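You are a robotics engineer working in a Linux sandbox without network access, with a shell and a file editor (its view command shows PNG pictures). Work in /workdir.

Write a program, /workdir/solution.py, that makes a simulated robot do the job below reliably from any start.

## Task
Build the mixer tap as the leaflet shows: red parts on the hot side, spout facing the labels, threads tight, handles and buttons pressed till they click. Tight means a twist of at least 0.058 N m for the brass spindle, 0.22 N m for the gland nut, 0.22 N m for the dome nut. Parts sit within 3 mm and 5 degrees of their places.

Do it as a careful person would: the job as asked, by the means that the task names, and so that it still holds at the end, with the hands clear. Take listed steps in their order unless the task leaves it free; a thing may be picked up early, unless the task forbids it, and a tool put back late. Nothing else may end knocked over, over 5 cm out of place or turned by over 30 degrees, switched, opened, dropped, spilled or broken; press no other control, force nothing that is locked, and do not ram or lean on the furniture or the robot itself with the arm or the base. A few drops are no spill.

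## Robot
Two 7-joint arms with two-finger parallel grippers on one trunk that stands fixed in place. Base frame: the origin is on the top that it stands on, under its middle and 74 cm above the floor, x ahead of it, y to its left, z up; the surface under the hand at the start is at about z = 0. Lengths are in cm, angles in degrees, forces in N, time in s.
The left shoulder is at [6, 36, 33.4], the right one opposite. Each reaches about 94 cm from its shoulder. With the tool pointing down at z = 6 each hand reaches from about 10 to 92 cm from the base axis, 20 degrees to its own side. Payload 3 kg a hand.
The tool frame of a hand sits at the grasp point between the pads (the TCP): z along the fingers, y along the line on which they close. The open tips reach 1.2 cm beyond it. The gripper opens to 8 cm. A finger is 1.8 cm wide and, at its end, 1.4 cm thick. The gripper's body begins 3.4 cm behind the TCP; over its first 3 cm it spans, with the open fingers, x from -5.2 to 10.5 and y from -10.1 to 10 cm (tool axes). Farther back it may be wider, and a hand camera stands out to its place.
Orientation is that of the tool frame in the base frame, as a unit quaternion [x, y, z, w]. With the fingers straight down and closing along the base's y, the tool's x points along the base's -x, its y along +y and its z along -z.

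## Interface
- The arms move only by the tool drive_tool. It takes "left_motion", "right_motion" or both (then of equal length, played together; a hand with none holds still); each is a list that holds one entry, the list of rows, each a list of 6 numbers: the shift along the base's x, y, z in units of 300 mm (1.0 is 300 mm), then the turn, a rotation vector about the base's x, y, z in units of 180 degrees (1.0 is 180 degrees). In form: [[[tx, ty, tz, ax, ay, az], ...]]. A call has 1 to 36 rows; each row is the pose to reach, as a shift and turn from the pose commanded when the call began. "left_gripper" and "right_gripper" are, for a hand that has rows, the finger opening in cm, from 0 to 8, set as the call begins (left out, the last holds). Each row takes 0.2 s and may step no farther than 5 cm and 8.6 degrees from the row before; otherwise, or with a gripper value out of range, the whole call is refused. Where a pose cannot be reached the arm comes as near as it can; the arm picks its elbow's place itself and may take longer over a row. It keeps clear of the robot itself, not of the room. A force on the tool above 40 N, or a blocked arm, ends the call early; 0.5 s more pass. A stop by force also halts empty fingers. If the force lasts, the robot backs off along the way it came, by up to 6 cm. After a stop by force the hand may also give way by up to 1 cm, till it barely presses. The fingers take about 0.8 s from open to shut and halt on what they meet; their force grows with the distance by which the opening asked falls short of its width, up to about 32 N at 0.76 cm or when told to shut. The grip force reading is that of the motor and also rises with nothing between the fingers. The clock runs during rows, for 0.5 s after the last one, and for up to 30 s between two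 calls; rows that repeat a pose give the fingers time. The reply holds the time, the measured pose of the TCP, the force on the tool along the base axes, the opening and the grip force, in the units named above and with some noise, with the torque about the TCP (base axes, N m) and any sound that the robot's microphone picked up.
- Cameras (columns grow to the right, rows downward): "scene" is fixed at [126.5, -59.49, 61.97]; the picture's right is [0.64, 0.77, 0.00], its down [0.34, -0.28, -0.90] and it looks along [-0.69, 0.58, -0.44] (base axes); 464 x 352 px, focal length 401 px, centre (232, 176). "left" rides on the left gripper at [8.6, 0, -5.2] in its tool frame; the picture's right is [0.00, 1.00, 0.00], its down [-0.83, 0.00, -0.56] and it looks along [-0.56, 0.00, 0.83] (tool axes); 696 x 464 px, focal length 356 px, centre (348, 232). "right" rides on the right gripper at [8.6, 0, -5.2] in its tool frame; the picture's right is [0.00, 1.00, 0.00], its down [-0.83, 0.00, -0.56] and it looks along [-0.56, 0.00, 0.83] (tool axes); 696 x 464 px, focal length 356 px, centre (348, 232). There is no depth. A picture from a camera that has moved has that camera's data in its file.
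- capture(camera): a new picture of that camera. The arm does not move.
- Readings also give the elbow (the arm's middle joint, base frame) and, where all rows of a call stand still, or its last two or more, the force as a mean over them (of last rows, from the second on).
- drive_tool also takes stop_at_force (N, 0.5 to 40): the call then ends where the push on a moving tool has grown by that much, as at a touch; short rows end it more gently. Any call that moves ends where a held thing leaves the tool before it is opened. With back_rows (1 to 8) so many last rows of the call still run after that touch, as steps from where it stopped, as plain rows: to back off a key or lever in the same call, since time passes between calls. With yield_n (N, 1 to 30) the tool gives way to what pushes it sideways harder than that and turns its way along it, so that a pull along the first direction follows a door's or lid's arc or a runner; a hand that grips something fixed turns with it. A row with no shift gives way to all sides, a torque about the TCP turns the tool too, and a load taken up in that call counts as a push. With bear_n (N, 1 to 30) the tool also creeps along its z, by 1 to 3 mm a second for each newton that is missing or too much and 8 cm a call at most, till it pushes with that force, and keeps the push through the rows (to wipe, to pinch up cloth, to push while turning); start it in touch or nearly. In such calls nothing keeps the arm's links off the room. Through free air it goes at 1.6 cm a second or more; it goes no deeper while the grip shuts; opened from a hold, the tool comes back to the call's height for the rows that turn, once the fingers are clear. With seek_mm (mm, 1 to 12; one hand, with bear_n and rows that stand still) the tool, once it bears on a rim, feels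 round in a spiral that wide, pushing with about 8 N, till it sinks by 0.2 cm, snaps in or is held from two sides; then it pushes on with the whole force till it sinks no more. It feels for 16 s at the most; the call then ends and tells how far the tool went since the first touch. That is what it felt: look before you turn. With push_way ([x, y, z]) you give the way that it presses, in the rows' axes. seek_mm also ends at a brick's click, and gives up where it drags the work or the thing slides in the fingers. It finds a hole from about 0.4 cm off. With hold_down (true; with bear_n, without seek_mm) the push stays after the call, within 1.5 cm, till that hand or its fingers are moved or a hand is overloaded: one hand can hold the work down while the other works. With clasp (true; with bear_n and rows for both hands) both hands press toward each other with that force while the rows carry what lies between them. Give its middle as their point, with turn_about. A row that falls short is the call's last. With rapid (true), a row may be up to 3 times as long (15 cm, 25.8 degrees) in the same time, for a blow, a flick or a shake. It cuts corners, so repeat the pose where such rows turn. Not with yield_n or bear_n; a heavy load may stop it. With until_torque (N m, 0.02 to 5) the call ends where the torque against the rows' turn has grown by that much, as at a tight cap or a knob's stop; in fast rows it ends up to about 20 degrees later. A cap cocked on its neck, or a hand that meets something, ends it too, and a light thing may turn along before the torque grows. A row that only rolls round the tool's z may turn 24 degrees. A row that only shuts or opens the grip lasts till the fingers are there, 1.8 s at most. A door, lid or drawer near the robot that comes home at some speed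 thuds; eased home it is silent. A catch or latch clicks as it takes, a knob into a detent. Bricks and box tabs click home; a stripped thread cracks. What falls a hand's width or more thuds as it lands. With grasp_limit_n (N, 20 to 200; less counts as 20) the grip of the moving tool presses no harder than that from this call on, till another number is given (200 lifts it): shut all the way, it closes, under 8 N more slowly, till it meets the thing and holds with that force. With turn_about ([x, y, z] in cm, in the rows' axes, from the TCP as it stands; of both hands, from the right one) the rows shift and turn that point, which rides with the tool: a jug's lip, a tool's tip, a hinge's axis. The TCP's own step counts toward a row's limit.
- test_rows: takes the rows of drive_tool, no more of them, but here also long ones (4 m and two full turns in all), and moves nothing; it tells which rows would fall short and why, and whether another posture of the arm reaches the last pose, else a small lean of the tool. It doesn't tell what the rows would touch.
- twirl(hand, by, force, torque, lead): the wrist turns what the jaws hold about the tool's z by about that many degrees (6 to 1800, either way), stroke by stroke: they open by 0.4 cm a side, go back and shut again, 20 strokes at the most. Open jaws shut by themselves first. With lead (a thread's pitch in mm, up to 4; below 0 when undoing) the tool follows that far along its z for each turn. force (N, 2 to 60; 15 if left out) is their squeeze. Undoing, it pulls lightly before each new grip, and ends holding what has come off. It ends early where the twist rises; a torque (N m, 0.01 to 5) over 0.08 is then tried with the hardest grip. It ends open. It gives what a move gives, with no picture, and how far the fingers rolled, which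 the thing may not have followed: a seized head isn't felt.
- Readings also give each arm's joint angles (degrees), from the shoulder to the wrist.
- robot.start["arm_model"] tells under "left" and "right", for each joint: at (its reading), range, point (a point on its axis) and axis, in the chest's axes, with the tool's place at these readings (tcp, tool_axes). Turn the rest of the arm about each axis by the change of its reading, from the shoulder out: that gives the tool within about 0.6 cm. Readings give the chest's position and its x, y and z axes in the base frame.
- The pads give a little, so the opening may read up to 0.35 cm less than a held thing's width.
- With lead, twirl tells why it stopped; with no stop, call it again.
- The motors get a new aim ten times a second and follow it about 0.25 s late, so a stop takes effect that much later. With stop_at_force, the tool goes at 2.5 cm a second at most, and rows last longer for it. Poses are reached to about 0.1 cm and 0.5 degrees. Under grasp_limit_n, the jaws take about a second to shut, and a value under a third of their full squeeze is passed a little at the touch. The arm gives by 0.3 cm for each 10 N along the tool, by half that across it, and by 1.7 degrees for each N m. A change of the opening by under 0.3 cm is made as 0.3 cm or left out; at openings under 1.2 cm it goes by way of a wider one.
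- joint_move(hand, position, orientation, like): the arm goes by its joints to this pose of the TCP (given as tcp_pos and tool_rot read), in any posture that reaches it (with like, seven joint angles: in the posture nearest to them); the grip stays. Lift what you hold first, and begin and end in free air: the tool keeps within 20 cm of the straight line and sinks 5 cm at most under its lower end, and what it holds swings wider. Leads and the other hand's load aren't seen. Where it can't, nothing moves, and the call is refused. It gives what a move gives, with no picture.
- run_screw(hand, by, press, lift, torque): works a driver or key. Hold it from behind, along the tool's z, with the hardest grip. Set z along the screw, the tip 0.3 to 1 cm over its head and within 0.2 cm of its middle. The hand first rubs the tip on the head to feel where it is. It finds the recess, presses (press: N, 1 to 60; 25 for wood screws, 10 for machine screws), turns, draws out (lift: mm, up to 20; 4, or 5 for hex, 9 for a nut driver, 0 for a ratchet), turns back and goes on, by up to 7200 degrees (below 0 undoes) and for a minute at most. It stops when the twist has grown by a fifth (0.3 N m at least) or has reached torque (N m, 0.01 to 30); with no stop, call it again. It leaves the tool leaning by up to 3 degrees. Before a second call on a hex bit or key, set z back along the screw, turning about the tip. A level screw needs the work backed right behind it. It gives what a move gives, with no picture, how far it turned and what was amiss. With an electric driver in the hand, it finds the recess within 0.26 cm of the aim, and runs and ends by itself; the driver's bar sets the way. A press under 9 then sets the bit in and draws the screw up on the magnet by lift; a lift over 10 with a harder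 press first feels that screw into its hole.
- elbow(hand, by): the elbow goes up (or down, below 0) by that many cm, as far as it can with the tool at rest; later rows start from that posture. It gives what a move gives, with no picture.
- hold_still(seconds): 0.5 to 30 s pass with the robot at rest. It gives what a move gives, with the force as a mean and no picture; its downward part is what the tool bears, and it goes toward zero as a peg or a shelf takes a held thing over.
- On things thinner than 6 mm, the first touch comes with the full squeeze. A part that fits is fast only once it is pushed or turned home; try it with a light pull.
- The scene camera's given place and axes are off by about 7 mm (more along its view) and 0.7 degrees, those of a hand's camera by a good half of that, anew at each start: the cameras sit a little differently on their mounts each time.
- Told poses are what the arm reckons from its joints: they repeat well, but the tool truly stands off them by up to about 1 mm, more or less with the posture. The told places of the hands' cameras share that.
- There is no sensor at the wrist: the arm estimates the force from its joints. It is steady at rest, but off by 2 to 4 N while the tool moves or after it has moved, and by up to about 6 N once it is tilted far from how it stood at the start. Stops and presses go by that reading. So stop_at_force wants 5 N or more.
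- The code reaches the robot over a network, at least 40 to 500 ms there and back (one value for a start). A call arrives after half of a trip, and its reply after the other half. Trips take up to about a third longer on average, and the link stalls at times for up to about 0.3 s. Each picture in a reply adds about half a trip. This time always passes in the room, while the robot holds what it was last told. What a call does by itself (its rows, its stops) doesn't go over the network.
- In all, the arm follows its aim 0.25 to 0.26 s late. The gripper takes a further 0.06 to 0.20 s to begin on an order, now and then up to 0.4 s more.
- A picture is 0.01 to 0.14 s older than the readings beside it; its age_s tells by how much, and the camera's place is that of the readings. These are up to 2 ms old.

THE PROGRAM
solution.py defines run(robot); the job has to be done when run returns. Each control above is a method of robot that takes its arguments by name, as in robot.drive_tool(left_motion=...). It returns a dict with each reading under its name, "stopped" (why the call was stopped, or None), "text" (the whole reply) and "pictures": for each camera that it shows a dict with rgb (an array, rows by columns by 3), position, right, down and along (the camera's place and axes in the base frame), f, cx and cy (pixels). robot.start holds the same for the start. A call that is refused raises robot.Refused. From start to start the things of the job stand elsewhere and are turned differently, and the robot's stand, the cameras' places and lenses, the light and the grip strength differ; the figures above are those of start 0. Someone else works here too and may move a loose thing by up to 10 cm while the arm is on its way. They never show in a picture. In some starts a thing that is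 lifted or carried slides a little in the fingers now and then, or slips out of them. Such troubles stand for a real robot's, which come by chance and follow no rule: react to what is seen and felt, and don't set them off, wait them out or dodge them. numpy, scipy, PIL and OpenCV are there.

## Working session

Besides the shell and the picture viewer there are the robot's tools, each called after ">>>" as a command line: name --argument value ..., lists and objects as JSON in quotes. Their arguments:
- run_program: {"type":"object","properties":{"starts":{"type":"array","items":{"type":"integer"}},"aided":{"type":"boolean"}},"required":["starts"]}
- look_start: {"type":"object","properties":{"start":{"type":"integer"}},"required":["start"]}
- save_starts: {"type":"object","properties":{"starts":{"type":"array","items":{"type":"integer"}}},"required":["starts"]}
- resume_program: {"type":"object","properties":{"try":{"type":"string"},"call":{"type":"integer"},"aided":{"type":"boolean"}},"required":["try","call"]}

Start 0 reads:
t: 0.0
left_tcp_pos: [61.94, 12.74, 28.91]
left_tool_rot: [0.0, 1.0, 0.0, 0.0]
left_force: [0.0, 0.0, 0.0]
left_torque: [0.0, 0.0, 0.0]
left_finger_gap: 8.0
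left_grasp_force: 0.0
left_joint angles: [18.4, 12.2, 4.4, 109.2, -1.1, 58.6, 23.3]
left_elbow: [19.81, 30.7, 62.61]
right_tcp_pos: [42.95, -28.76, 26.85]
right_tool_rot: [-0.001, 1.0, 0.0, 0.0]
right_force: [0.0, 0.0, 0.0]
right_torque: [0.01, 0.0, 0.0]
right_finger_gap: 8.0
right_grasp_force: 0.1
right_joint angles: [5.5, -25.5, 5.7, 154.6, 3.1, 50.8, 8.6]
right_elbow: [-0.18, -35.81, 65.5]
chest position: [0.0, -0.01, 33.42]
chest axes: [[1.0, 0.0004, 0.0], [-0.0004, 1.0, 0.0], [0.0, 0.0, 1.0]]
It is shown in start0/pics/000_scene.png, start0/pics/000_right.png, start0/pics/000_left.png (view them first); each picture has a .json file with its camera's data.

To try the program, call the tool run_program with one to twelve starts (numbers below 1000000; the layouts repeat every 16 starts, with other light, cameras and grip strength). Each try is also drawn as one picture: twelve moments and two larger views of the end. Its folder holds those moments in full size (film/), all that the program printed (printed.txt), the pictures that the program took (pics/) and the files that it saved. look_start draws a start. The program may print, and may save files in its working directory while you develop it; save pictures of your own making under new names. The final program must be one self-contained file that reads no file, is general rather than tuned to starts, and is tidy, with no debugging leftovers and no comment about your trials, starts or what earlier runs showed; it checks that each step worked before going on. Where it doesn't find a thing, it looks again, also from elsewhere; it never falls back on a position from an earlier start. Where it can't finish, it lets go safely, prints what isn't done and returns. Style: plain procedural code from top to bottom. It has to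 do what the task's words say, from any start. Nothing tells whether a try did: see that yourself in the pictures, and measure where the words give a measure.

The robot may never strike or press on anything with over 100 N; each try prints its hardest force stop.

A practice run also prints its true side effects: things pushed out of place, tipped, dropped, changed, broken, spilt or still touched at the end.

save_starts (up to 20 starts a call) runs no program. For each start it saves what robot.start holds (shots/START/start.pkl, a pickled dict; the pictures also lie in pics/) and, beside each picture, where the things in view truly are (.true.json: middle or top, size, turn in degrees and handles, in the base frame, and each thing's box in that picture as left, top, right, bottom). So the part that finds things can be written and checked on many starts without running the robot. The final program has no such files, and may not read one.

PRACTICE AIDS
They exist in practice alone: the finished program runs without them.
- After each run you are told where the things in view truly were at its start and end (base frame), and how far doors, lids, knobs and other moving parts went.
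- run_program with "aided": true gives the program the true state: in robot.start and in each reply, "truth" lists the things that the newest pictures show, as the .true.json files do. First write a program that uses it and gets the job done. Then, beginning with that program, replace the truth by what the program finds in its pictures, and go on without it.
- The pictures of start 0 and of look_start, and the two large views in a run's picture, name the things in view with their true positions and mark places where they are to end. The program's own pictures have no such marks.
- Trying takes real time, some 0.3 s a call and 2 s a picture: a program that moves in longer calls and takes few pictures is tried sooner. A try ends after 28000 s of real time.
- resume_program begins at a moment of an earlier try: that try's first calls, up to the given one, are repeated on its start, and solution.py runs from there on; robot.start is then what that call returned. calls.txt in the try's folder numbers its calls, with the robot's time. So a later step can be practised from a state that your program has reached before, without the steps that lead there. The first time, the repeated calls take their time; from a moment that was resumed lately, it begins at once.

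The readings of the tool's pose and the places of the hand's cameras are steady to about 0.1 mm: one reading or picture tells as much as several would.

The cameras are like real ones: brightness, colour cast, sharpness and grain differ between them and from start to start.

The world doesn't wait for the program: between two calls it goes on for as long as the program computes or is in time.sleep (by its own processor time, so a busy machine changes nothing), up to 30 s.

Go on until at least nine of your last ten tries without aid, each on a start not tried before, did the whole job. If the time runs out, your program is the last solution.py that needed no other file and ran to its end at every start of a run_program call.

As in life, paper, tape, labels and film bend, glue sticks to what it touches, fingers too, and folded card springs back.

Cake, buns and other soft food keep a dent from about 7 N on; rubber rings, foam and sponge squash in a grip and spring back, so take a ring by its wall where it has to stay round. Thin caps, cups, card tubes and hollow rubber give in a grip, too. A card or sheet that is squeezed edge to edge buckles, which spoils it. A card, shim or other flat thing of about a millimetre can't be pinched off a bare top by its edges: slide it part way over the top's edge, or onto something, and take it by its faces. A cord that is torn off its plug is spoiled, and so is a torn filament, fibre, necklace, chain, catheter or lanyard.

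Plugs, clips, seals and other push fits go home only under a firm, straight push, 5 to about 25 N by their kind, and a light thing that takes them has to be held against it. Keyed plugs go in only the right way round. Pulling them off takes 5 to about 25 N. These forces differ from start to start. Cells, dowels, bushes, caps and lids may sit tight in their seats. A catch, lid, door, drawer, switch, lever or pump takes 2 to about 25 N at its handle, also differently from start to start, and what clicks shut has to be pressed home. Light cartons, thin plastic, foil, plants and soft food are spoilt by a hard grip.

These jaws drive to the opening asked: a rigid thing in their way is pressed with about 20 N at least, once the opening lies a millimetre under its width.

```bash
cd /workdir; ls -laR . | head -50; cat start0/pics/*.json; nproc; free -g; python3 -V
```

```text
.:
total 16
drwxr-xr-x  4 agent agent 4096 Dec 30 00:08 .
drwxr-xr-x 22 root  root  4096 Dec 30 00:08 ..
drwxr-xr-x  2 agent agent 4096 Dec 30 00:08 pics
drwxr-xr-x  3 agent agent 4096 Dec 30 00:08 start0

./pics:
total 8
drwxr-xr-x 2 agent agent 4096 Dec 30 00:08 .
drwxr-xr-x 4 agent agent 4096 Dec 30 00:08 ..

./start0:
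total 12
drwxr-xr-x 3 agent agent 4096 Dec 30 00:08 .
drwxr-xr-x 4 agent agent 4096 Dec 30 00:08 ..
drwxr-xr-x 2 agent agent 4096 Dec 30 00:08 pics

./start0/pics:
total 1132
drwxr-xr-x 2 agent agent   4096 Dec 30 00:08 .
drwxr-xr-x 3 agent agent   4096 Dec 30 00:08 ..
-rw-r--r-- 1 agent agent    191 Jan  1  1970 000_left.json
-rw-r--r-- 1 agent agent 396800 Jan  1  1970 000_left.png
-rw-r--r-- 1 agent agent    191 Jan  1  1970 000_right.json
-rw-r--r-- 1 agent agent 430091 Jan  1  1970 000_right.png
-rw-r--r-- 1 agent agent    193 Jan  1  1970 000_scene.json
-rw-r--r-- 1 agent agent 305901 Jan  1  1970 000_scene.png
{"position": [53.18, 12.7, 34.14], "right": [0.0007, 1.0, 0.0006], "down": [0.8266, -0.0009, 0.5628], "along": [0.5628, 0.0002, -0.8266], "f": 355.9, "cx": 348.0, "cy": 232.0, "age_s": 0.052}{"position": [34.35, -28.73, 31.95], "right": [-0.0003, 1.0, 0.0001], "down": [0.827, 0.0002, 0.5622], "along": [0.5622, 0.0003, -0.827], "f": 355.9, "cx": 348.0, "cy": 232.0, "age_s": 0.048}{"position": [126.5, -59.49, 61.97], "right": [0.6396, 0.7687, 0.0], "down": [0.3365, -0.28, -0.8991], "along": [-0.6911, 0.5751, -0.4377], "f": 401.3, "cx": 232.0, "cy": 176.0, "age_s": 0.061}2
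               total        used        free      shared  buff/cache   available
Mem:               3           0           3           0           0           3
Swap:              0           0           0
Python 3.13.15
```

View /workdir/start0/pics/000_scene.png

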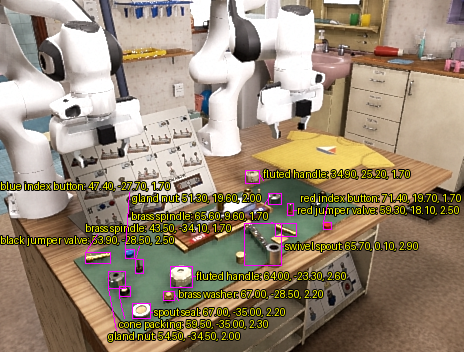

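View /workdir/start0/pics/000_right.png

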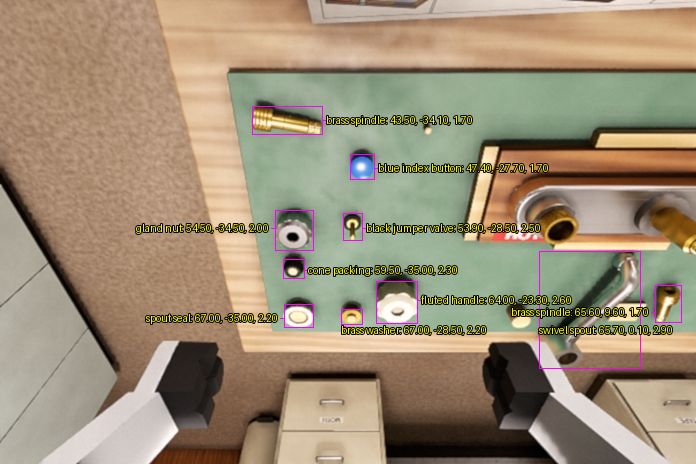

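View /workdir/start0/pics/000_left.png

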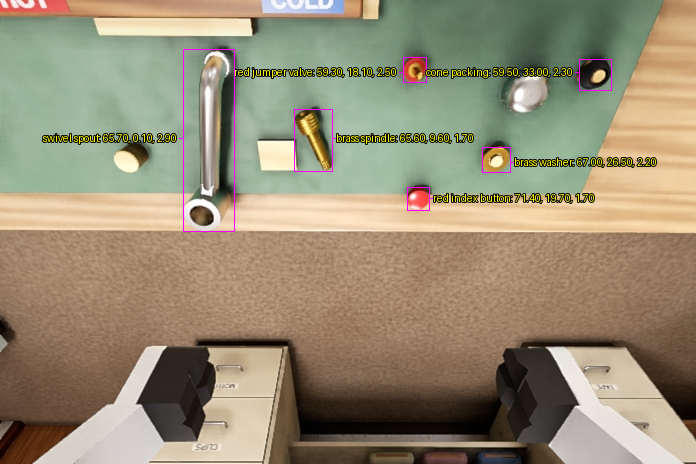

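>>> save_starts --starts '[0,1,2,3,4,5,6,7,8,9,10,11,12,13,14,15]'

```text
shots/0: start.pkl, pics/000_scene.true.json, pics/000_right.true.json, pics/000_left.true.json
shots/1: start.pkl, pics/000_scene.true.json, pics/000_right.true.json, pics/000_left.true.json
shots/2: start.pkl, pics/000_scene.true.json, pics/000_right.true.json, pics/000_left.true.json
shots/3: start.pkl, pics/000_scene.true.json, pics/000_right.true.json, pics/000_left.true.json
shots/4: start.pkl, pics/000_scene.true.json, pics/000_right.true.json, pics/000_left.true.json
shots/5: start.pkl, pics/000_scene.true.json, pics/000_right.true.json, pics/000_left.true.json
shots/6: start.pkl, pics/000_scene.true.json, pics/000_right.true.json, pics/000_left.true.json
shots/7: start.pkl, pics/000_scene.true.json, pics/000_right.true.json, pics/000_left.true.json
shots/8: start.pkl, pics/000_scene.true.json, pics/000_right.true.json, pics/000_left.true.json
shots/9: start.pkl, pics/000_scene.true.json, pics/000_right.true.json, pics/000_left.true.json
shots/10: start.pkl, pics/000_scene.true.json, pics/000_right.true.json, pics/000_left.true.json
shots/11: start.pkl, pics/000_scene.true.json, pics/000_right.true.json, pics/000_left.true.json
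shots/12: start.pkl, pics/000_scene.true.json, pics/000_right.true.json, pics/000_left.true.json
shots/13: start.pkl, pics/000_scene.true.json, pics/000_right.true.json, pics/000_left.true.json
shots/14: start.pkl, pics/000_scene.true.json, pics/000_right.true.json, pics/000_left.true.json
shots/15: start.pkl, pics/000_scene.true.json, pics/000_right.true.json, pics/000_left.true.json
```

```bash
cd /workdir; ls -la shots/0 shots/0/pics; for c in scene left right; do echo; echo $c; cat shots/0/pics/000_$c.true.json; done; python3 -c "
import pickle
d=pickle.load(open('shots/0/start.pkl','rb'))
for k,v in d.items():
    if k=='pictures':
        for c,p in v.items(): print(c,{a:(b if a!='rgb' else b.shape) for a,b in p.items()})
    else: print(k,':',v)
"; pip list 2>/dev/null
```

```text
shots/0:
total 2388
drwxr-xr-x  3 agent agent    4096 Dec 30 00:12 .
drwxr-xr-x 18 agent agent    4096 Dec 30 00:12 ..
drwxr-xr-x  2 agent agent    4096 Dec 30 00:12 pics
-rw-r--r--  1 agent agent 2432255 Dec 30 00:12 start.pkl

shots/0/pics:
total 1140
drwxr-xr-x 2 agent agent   4096 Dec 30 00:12 .
drwxr-xr-x 3 agent agent   4096 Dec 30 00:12 ..
-rw-r--r-- 1 agent agent    191 Jan  1  1970 000_left.json
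-rw-r--r-- 1 agent agent 404446 Jan  1  1970 000_left.png
-rw-r--r-- 1 agent agent   2312 Jan  1  1970 000_left.true.json
-rw-r--r-- 1 agent agent    191 Jan  1  1970 000_right.json
-rw-r--r-- 1 agent agent 431639 Jan  1  1970 000_right.png
-rw-r--r-- 1 agent agent   2433 Jan  1  1970 000_right.true.json
-rw-r--r-- 1 agent agent    193 Jan  1  1970 000_scene.json
-rw-r--r-- 1 agent agent 292319 Jan  1  1970 000_scene.png
-rw-r--r-- 1 agent agent   2548 Jan  1  1970 000_scene.true.json

scene
{"time_s": 0.0, "things": [{"name": "red jumper valve", "centre": [59.3, 18.1, 2.5], "size": [1.9, 1.9, 3.2], "yaw": -21.0, "tilt": 0, "foot_top_z": [0.9, 4.1], "box": [287, 203, 293, 215]}, {"name": "brass washer", "centre": [67.0, -28.5, 2.2], "size": [2.5, 2.4, 0.2], "yaw": 90.0, "tilt": 0, "foot_top_z": [2.1, 2.3], "box": [163, 291, 174, 300]}, {"name": "cone packing", "centre": [59.5, -35.0, 2.3], "size": [2.4, 2.3, 0.8], "yaw": 90.0, "tilt": 0, "foot_top_z": [1.9, 2.7], "box": [119, 286, 130, 296]}, {"name": "black jumper valve", "centre": [53.9, -28.5, 2.5], "size": [1.9, 1.9, 3.2], "yaw": 155.0, "tilt": 0, "foot_top_z": [0.9, 4.1], "box": [135, 259, 143, 273]}, {"name": "brass washer", "centre": [67.0, 26.5, 2.2], "size": [2.5, 2.4, 0.2], "yaw": 90.0, "tilt": 0, "foot_top_z": [2.1, 2.3]}, {"name": "cone packing", "centre": [59.5, 33.0, 2.3], "size": [2.4, 2.3, 0.8], "yaw": 90.0, "tilt": 0, "foot_top_z": [1.9, 2.7]}, {"name": "spout seal", "centre": [67.0, -35.0, 2.2], "size": [3.6, 3.5, 0.5], "yaw": 90.0, "tilt": 0, "foot_top_z": [1.9, 2.4], "box": [132, 303, 150, 318]}, {"name": "swivel spout", "centre": [65.7, 0.1, 2.9], "size": [3.6, 16.4, 4.4], "yaw": -105.0, "tilt": 3, "foot_top_z": [0.3, 5.5], "box": [244, 223, 281, 265]}, {"name": "brass spindle", "centre": [43.5, -34.1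, 1.7], "size": [1.9, 1.8, 5.8], "yaw": 168.0, "tilt": 96, "foot_top_z": [0.5, 2.9], "box": [85, 252, 110, 263]}, {"name": "gland nut", "centre": [54.5, -34.5, 2.0], "size": [3.8, 3.7, 2.2], "yaw": -150.0, "tilt": 0, "foot_top_z": [0.9, 3.1], "box": [108, 271, 125, 288]}, {"name": "fluted handle", "centre": [64.0, -23.3, 2.6], "size": [4.9, 4.8, 3.4], "yaw": 96.0, "tilt": 0, "foot_top_z": [0.9, 4.3], "box": [170, 266, 192, 287]}, {"name": "red index button", "centre": [71.4, 19.7, 1.7], "size": [2.2, 2.2, 1.5], "yaw": 177.0, "tilt": 0, "foot_top_z": [0.9, 2.4], "box": [323, 222, 331, 229]}, {"name": "brass spindle", "centre": [65.6, 9.6, 1.7], "size": [1.9, 1.8, 5.8], "yaw": 110.0, "tilt": 96, "foot_top_z": [0.5, 2.9], "box": [275, 223, 296, 236]}, {"name": "gland nut", "centre": [51.3, 19.6, 2.0], "size": [3.8, 3.7, 2.2], "yaw": 91.0, "tilt": 0, "foot_top_z": [0.9, 3.1], "box": [268, 193, 281, 204]}, {"name": "fluted handle", "centre": [34.9, 25.2, 1.7], "size": [4.9, 4.8, 3.4], "yaw": -141.0, "tilt": 0, "foot_top_z": [0.0, 3.4], "box": [245, 170, 259, 183]}, {"name": "blue index button", "centre": [47.4, -27.7, 1.7], "size": [2.2, 2.2, 1.5], "yaw": 146.0, "tilt": 0, "foot_top_z": [0.9, 2.4], "box": [125, 249, 134, 258]}]}
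left
{"time_s": 0.0, "things": [{"name": "red jumper valve", "centre": [59.3, 18.1, 2.5], "size": [1.9, 1.9, 3.2], "yaw": -21.0, "tilt": 0, "foot_top_z": [0.9, 4.1], "box": [403, 57, 426, 82]}, {"name": "brass washer", "centre": [67.0, -28.5, 2.2], "size": [2.5, 2.4, 0.2], "yaw": 90.0, "tilt": 0, "foot_top_z": [2.1, 2.3]}, {"name": "cone packing", "centre": [59.5, -35.0, 2.3], "size": [2.4, 2.3, 0.8], "yaw": 90.0, "tilt": 0, "foot_top_z": [1.9, 2.7]}, {"name": "black jumper valve", "centre": [53.9, -28.5, 2.5], "size": [1.9, 1.9, 3.2], "yaw": 155.0, "tilt": 0, "foot_top_z": [0.9, 4.1]}, {"name": "brass washer", "centre": [67.0, 26.5, 2.2], "size": [2.5, 2.4, 0.2], "yaw": 90.0, "tilt": 0, "foot_top_z": [2.1, 2.3], "box": [482, 147, 510, 172]}, {"name": "cone packing", "centre": [59.5, 33.0, 2.3], "size": [2.4, 2.3, 0.8], "yaw": 90.0, "tilt": 0, "foot_top_z": [1.9, 2.7], "box": [579, 59, 611, 90]}, {"name": "spout seal", "centre": [67.0, -35.0, 2.2], "size": [3.6, 3.5, 0.5], "yaw": 90.0, "tilt": 0, "foot_top_z": [1.9, 2.4]}, {"name": "swivel spout", "centre": [65.7, 0.1, 2.9], "size": [3.6, 16.4, 4.4], "yaw": -105.0, "tilt": 3, "foot_top_z": [0.3, 5.5], "box": [183, 49, 234, 231]}, {"name": "brass spindle", "centre": [43.5, -34.1, 1.7], "size": [1.9, 1.8, 5.8], "yaw": 168.0, "tilt": 96, "foot_top_z": [0.5, 2.9]}, {"name": "gland nut", "centre": [54.5, -34.5, 2.0], "size": [3.8, 3.7, 2.2], "yaw": -150.0, "tilt": 0, "foot_top_z": [0.9, 3.1]}, {"name": "fluted handle", "centre": [64.0, -23.3, 2.6], "size": [4.9, 4.8, 3.4], "yaw": 96.0, "tilt": 0, "foot_top_z": [0.9, 4.3]}, {"name": "red index button", "centre": [71.4, 19.7, 1.7], "size": [2.2, 2.2, 1.5], "yaw": 177.0, "tilt": 0, "foot_top_z": [0.9, 2.4], "box": [407, 187, 429, 210]}, {"name": "brass spindle", "centre": [65.6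, 9.6, 1.7], "size": [1.9, 1.8, 5.8], "yaw": 110.0, "tilt": 96, "foot_top_z": [0.5, 2.9], "box": [294, 109, 332, 171]}, {"name": "gland nut", "centre": [51.3, 19.6, 2.0], "size": [3.8, 3.7, 2.2], "yaw": 91.0, "tilt": 0, "foot_top_z": [0.9, 3.1]}, {"name": "fluted handle", "centre": [34.9, 25.2, 1.7], "size": [4.9, 4.8, 3.4], "yaw": -141.0, "tilt": 0, "foot_top_z": [0.0, 3.4]}, {"name": "blue index button", "centre": [47.4, -27.7, 1.7], "size": [2.2, 2.2, 1.5], "yaw": 146.0, "tilt": 0, "foot_top_z": [0.9, 2.4]}]}
right
{"time_s": 0.0, "things": [{"name": "red jumper valve", "centre": [59.3, 18.1, 2.5], "size": [1.9, 1.9, 3.2], "yaw": -21.0, "tilt": 0, "foot_top_z": [0.9, 4.1]}, {"name": "brass washer", "centre": [67.0, -28.5, 2.2], "size": [2.5, 2.4, 0.2], "yaw": 90.0, "tilt": 0, "foot_top_z": [2.1, 2.3], "box": [341, 309, 362, 324]}, {"name": "cone packing", "centre": [59.5, -35.0, 2.3], "size": [2.4, 2.3, 0.8], "yaw": 90.0, "tilt": 0, "foot_top_z": [1.9, 2.7], "box": [283, 259, 304, 278]}, {"name": "black jumper valve", "centre": [53.9, -28.5, 2.5], "size": [1.9, 1.9, 3.2], "yaw": 155.0, "tilt": 0, "foot_top_z": [0.9, 4.1], "box": [343, 213, 362, 240]}, {"name": "brass washer", "centre": [67.0, 26.5, 2.2], "size": [2.5, 2.4, 0.2], "yaw": 90.0, "tilt": 0, "foot_top_z": [2.1, 2.3]}, {"name": "cone packing", "centre": [59.5, 33.0, 2.3], "size": [2.4, 2.3, 0.8], "yaw": 90.0, "tilt": 0, "foot_top_z": [1.9, 2.7]}, {"name": "spout seal", "centre": [67.0, -35.0, 2.2], "size": [3.6, 3.5, 0.5], "yaw": 90.0, "tilt": 0, "foot_top_z": [1.9, 2.4], "box": [284, 304, 313, 327]}, {"name": "swivel spout", "centre": [65.7, 0.1, 2.9], "size": [3.6, 16.4, 4.4], "yaw": -105.0, "tilt": 3, "foot_top_z": [0.3, 5.5], "box": [539, 251, 640, 368]}, {"name": "brass spindle", "centre": [43.5, -34.1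, 1.7], "size": [1.9, 1.8, 5.8], "yaw": 168.0, "tilt": 96, "foot_top_z": [0.5, 2.9], "box": [252, 106, 322, 134]}, {"name": "gland nut", "centre": [54.5, -34.5, 2.0], "size": [3.8, 3.7, 2.2], "yaw": -150.0, "tilt": 0, "foot_top_z": [0.9, 3.1], "box": [275, 210, 313, 250]}, {"name": "fluted handle", "centre": [64.0, -23.3, 2.6], "size": [4.9, 4.8, 3.4], "yaw": 96.0, "tilt": 0, "foot_top_z": [0.9, 4.3], "box": [376, 281, 417, 323]}, {"name": "red index button", "centre": [71.4, 19.7, 1.7], "size": [2.2, 2.2, 1.5], "yaw": 177.0, "tilt": 0, "foot_top_z": [0.9, 2.4]}, {"name": "brass spindle", "centre": [65.6, 9.6, 1.7], "size": [1.9, 1.8, 5.8], "yaw": 110.0, "tilt": 96, "foot_top_z": [0.5, 2.9], "box": [655, 285, 681, 322]}, {"name": "gland nut", "centre": [51.3, 19.6, 2.0], "size": [3.8, 3.7, 2.2], "yaw": 91.0, "tilt": 0, "foot_top_z": [0.9, 3.1]}, {"name": "fluted handle", "centre": [34.9, 25.2, 1.7], "size": [4.9, 4.8, 3.4], "yaw": -141.0, "tilt": 0, "foot_top_z": [0.0, 3.4]}, {"name": "blue index button", "centre": [47.4, -27.7, 1.7], "size": [2.2, 2.2, 1.5], "yaw": 146.0, "tilt": 0, "foot_top_z": [0.9, 2.4], "box": [350, 154, 374, 179]}]}stopped : None
text : t: 0.0
left_tcp_pos: [61.94, 12.74, 28.91]
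left_tool_rot: [0.0, 1.0, 0.0, 0.0]
left_force: [0.0, 0.0, 0.0]
left_torque: [0.0, 0.0, 0.0]
left_finger_gap: 8.0
left_grasp_force: 0.0
left_joint angles: [18.4, 12.2, 4.4, 109.2, -1.1, 58.6, 23.3]
left_elbow: [19.81, 30.7, 62.61]
right_tcp_pos: [42.95, -28.76, 26.85]
right_tool_rot: [-0.001, 1.0, 0.0, 0.0]
right_force: [0.0, 0.0, 0.0]
right_torque: [0.01, 0.0, 0.0]
right_finger_gap: 8.0
right_grasp_force: 0.1
right_joint angles: [5.5, -25.5, 5.7, 154.6, 3.1, 50.8, 8.6]
right_elbow: [-0.18, -35.81, 65.5]
chest position: [0.0, -0.01, 33.42]
chest axes: [[1.0, 0.0004, 0.0], [-0.0004, 1.0, 0.0], [0.0, 0.0, 1.0]]
t : 0.0
left_tcp_pos : [61.94, 12.74, 28.91]
left_tool_rot : [0.0, 1.0, 0.0, 0.0]
left_force : [0.0, 0.0, 0.0]
left_torque : [0.0, 0.0, 0.0]
left_finger_gap : 8.0
left_grasp_force : 0.0
left_joint angles : [18.4, 12.2, 4.4, 109.2, -1.1, 58.6, 23.3]
left_elbow : [19.81, 30.7, 62.61]
right_tcp_pos : [42.95, -28.76, 26.85]
right_tool_rot : [-0.001, 1.0, 0.0, 0.0]
right_force : [0.0, 0.0, 0.0]
right_torque : [0.01, 0.0, 0.0]
right_finger_gap : 8.0
right_grasp_force : 0.1
right_joint angles : [5.5, -25.5, 5.7, 154.6, 3.1, 50.8, 8.6]
right_elbow : [-0.18, -35.81, 65.5]
chest position : [0.0, -0.01, 33.42]
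chest axes : [[1.0, 0.0004, 0.0], [-0.0004, 1.0, 0.0], [0.0, 0.0, 1.0]]
scene {'position': array([126.5 , -59.49,  61.97]), 'right': array([0.6396, 0.7687, 0.    ]), 'down': array([ 0.3365, -0.28  , -0.8991]), 'along': array([-0.6911,  0.5751, -0.4377]), 'f': 401.3, 'cx': 232.0, 'cy': 176.0, 'age_s': 0.061, 'rgb': (352, 464, 3)}
right {'position': array([ 34.35, -28.73,  31.95]), 'right': array([-3.e-04,  1.e+00,  1.e-04]), 'down': array([8.270e-01, 2.000e-04, 5.622e-01]), 'along': array([ 5.622e-01,  3.000e-04, -8.270e-01]), 'f': 355.9, 'cx': 348.0, 'cy': 232.0, 'age_s': 0.048, 'rgb': (464, 696, 3)}
left {'position': array([53.18, 12.7 , 34.14]), 'right': array([7.e-04, 1.e+00, 6.e-04]), 'down': array([ 0.8266, -0.0009,  0.5628]), 'along': array([ 5.628e-01,  2.000e-04, -8.266e-01]), 'f': 355.9, 'cx': 348.0, 'cy': 232.0, 'age_s': 0.052, 'rgb': (464, 696, 3)}
arm_model : {'left': {'at': [18.44, 12.2, 4.42, 109.21, -1.11, 58.63, 23.33], 'range': [[-164.0, 164.0], [-99.0, 99.0], [-164.0, 164.0], [6.0, 174.0], [-164.0, 164.0], [-33.0, 179.0], [-209.0, 119.0]], 'point': [[6.0, 36.0, 0.0], [6.0, 36.0, 0.0], [12.34, 33.89, 30.89], [19.76, 30.74, 29.15], [53.88, 16.2, 16.2], [53.88, 16.2, 16.2], [61.96, 12.72, 5.5]], 'axis': [[0.0, 0.0, -1.0], [0.3162, 0.9487, 0.0], [-0.2005, 0.0669, -0.9774], [0.3868, 0.922, -0.0163], [-0.784, 0.3381, 0.5206], [0.3961, 0.9182, 0.0002], [0.0, -0.0002, 1.0]], 'slides': [False, False, False, False, False, False, False], 'tcp': [61.96, 12.72, -4.5], 'tool_axes': [[-1.0, 0.0, 0.0], [0.0, 1.0, 0.0002], [0.0, 0.0002, -1.0]]}, 'right': {'at': [5.51, -25.49, 5.67, 154.65, 3.13, 50.83, 8.59], 'range': [[-164.0, 164.0], [-99.0, 99.0], [-164.0, 164.0], [6.0, 174.0], [-164.0, 164.0], [-33.0, 179.0], [-209.0, 119.0]], 'point': [[6.0, -36.0, 0.0], [6.0, -36.0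, 0.0], [-7.54, -37.3, 28.53], [-0.24, -35.78, 32.06], [34.25, -30.09, 14.16], [34.25, -30.09, 14.16], [42.95, -28.77, 3.45]], 'axis': [[0.0, 0.0, 1.0], [-0.0959, 0.9954, 0.0], [-0.4284, -0.0413, 0.9026], [-0.1842, 0.982, -0.0425], [0.766, 0.1163, -0.6323], [-0.1502, 0.9887, -0.0001], [-0.0008, -0.0003, -1.0]], 'slides': [False, False, False, False, False, False, False], 'tcp': [42.94, -28.77, -6.55], 'tool_axes': [[-1.0, -0.0008, 0.0008], [-0.0008, 1.0, -0.0003], [-0.0008, -0.0003, -1.0]]}}
```

```bash
cd /workdir; mkdir -p v; python3 -c "
import cv2, numpy as np
for s in range(0,16,4):
    ims=[cv2.resize(cv2.imread(f'shots/{k}/pics/000_scene.png'),None,fx=2,fy=2,interpolation=cv2.INTER_CUBIC) for k in range(s,s+4)]
    cv2.imwrite(f'v/sc{s}.png',np.vstack([np.hstack(ims[:2]),np.hstack(ims[2:])]))
"; python3 -c "import numpy,scipy,cv2,PIL;print(numpy.__version__,scipy.__version__,cv2.__version__,PIL.__version__)"; python3 -c "import torch" ; python3 -c "import sklearn"; python3 -c "import matplotlib"; which gcc g++ cc
```

```text
2.3.5 1.16.1 4.12.0 12.3.0Traceback (most recent call last):
  File "<string>", line 1, in <module>
    import torch
ModuleNotFoundError: No module named 'torch'
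Traceback (most recent call last):
  File "<string>", line 1, in <module>
    import sklearn
ModuleNotFoundError: No module named 'sklearn'
Traceback (most recent call last):
  File "<string>", line 1, in <module>
    import matplotlib
ModuleNotFoundError: No module named 'matplotlib'
which: no gcc in (/usr/local/sbin:/usr/local/bin:/usr/sbin:/usr/bin:/sbin:/bin)
which: no g++ in (/usr/local/sbin:/usr/local/bin:/usr/sbin:/usr/bin:/sbin:/bin)
which: no cc in (/usr/local/sbin:/usr/local/bin:/usr/sbin:/usr/bin:/sbin:/bin)
```

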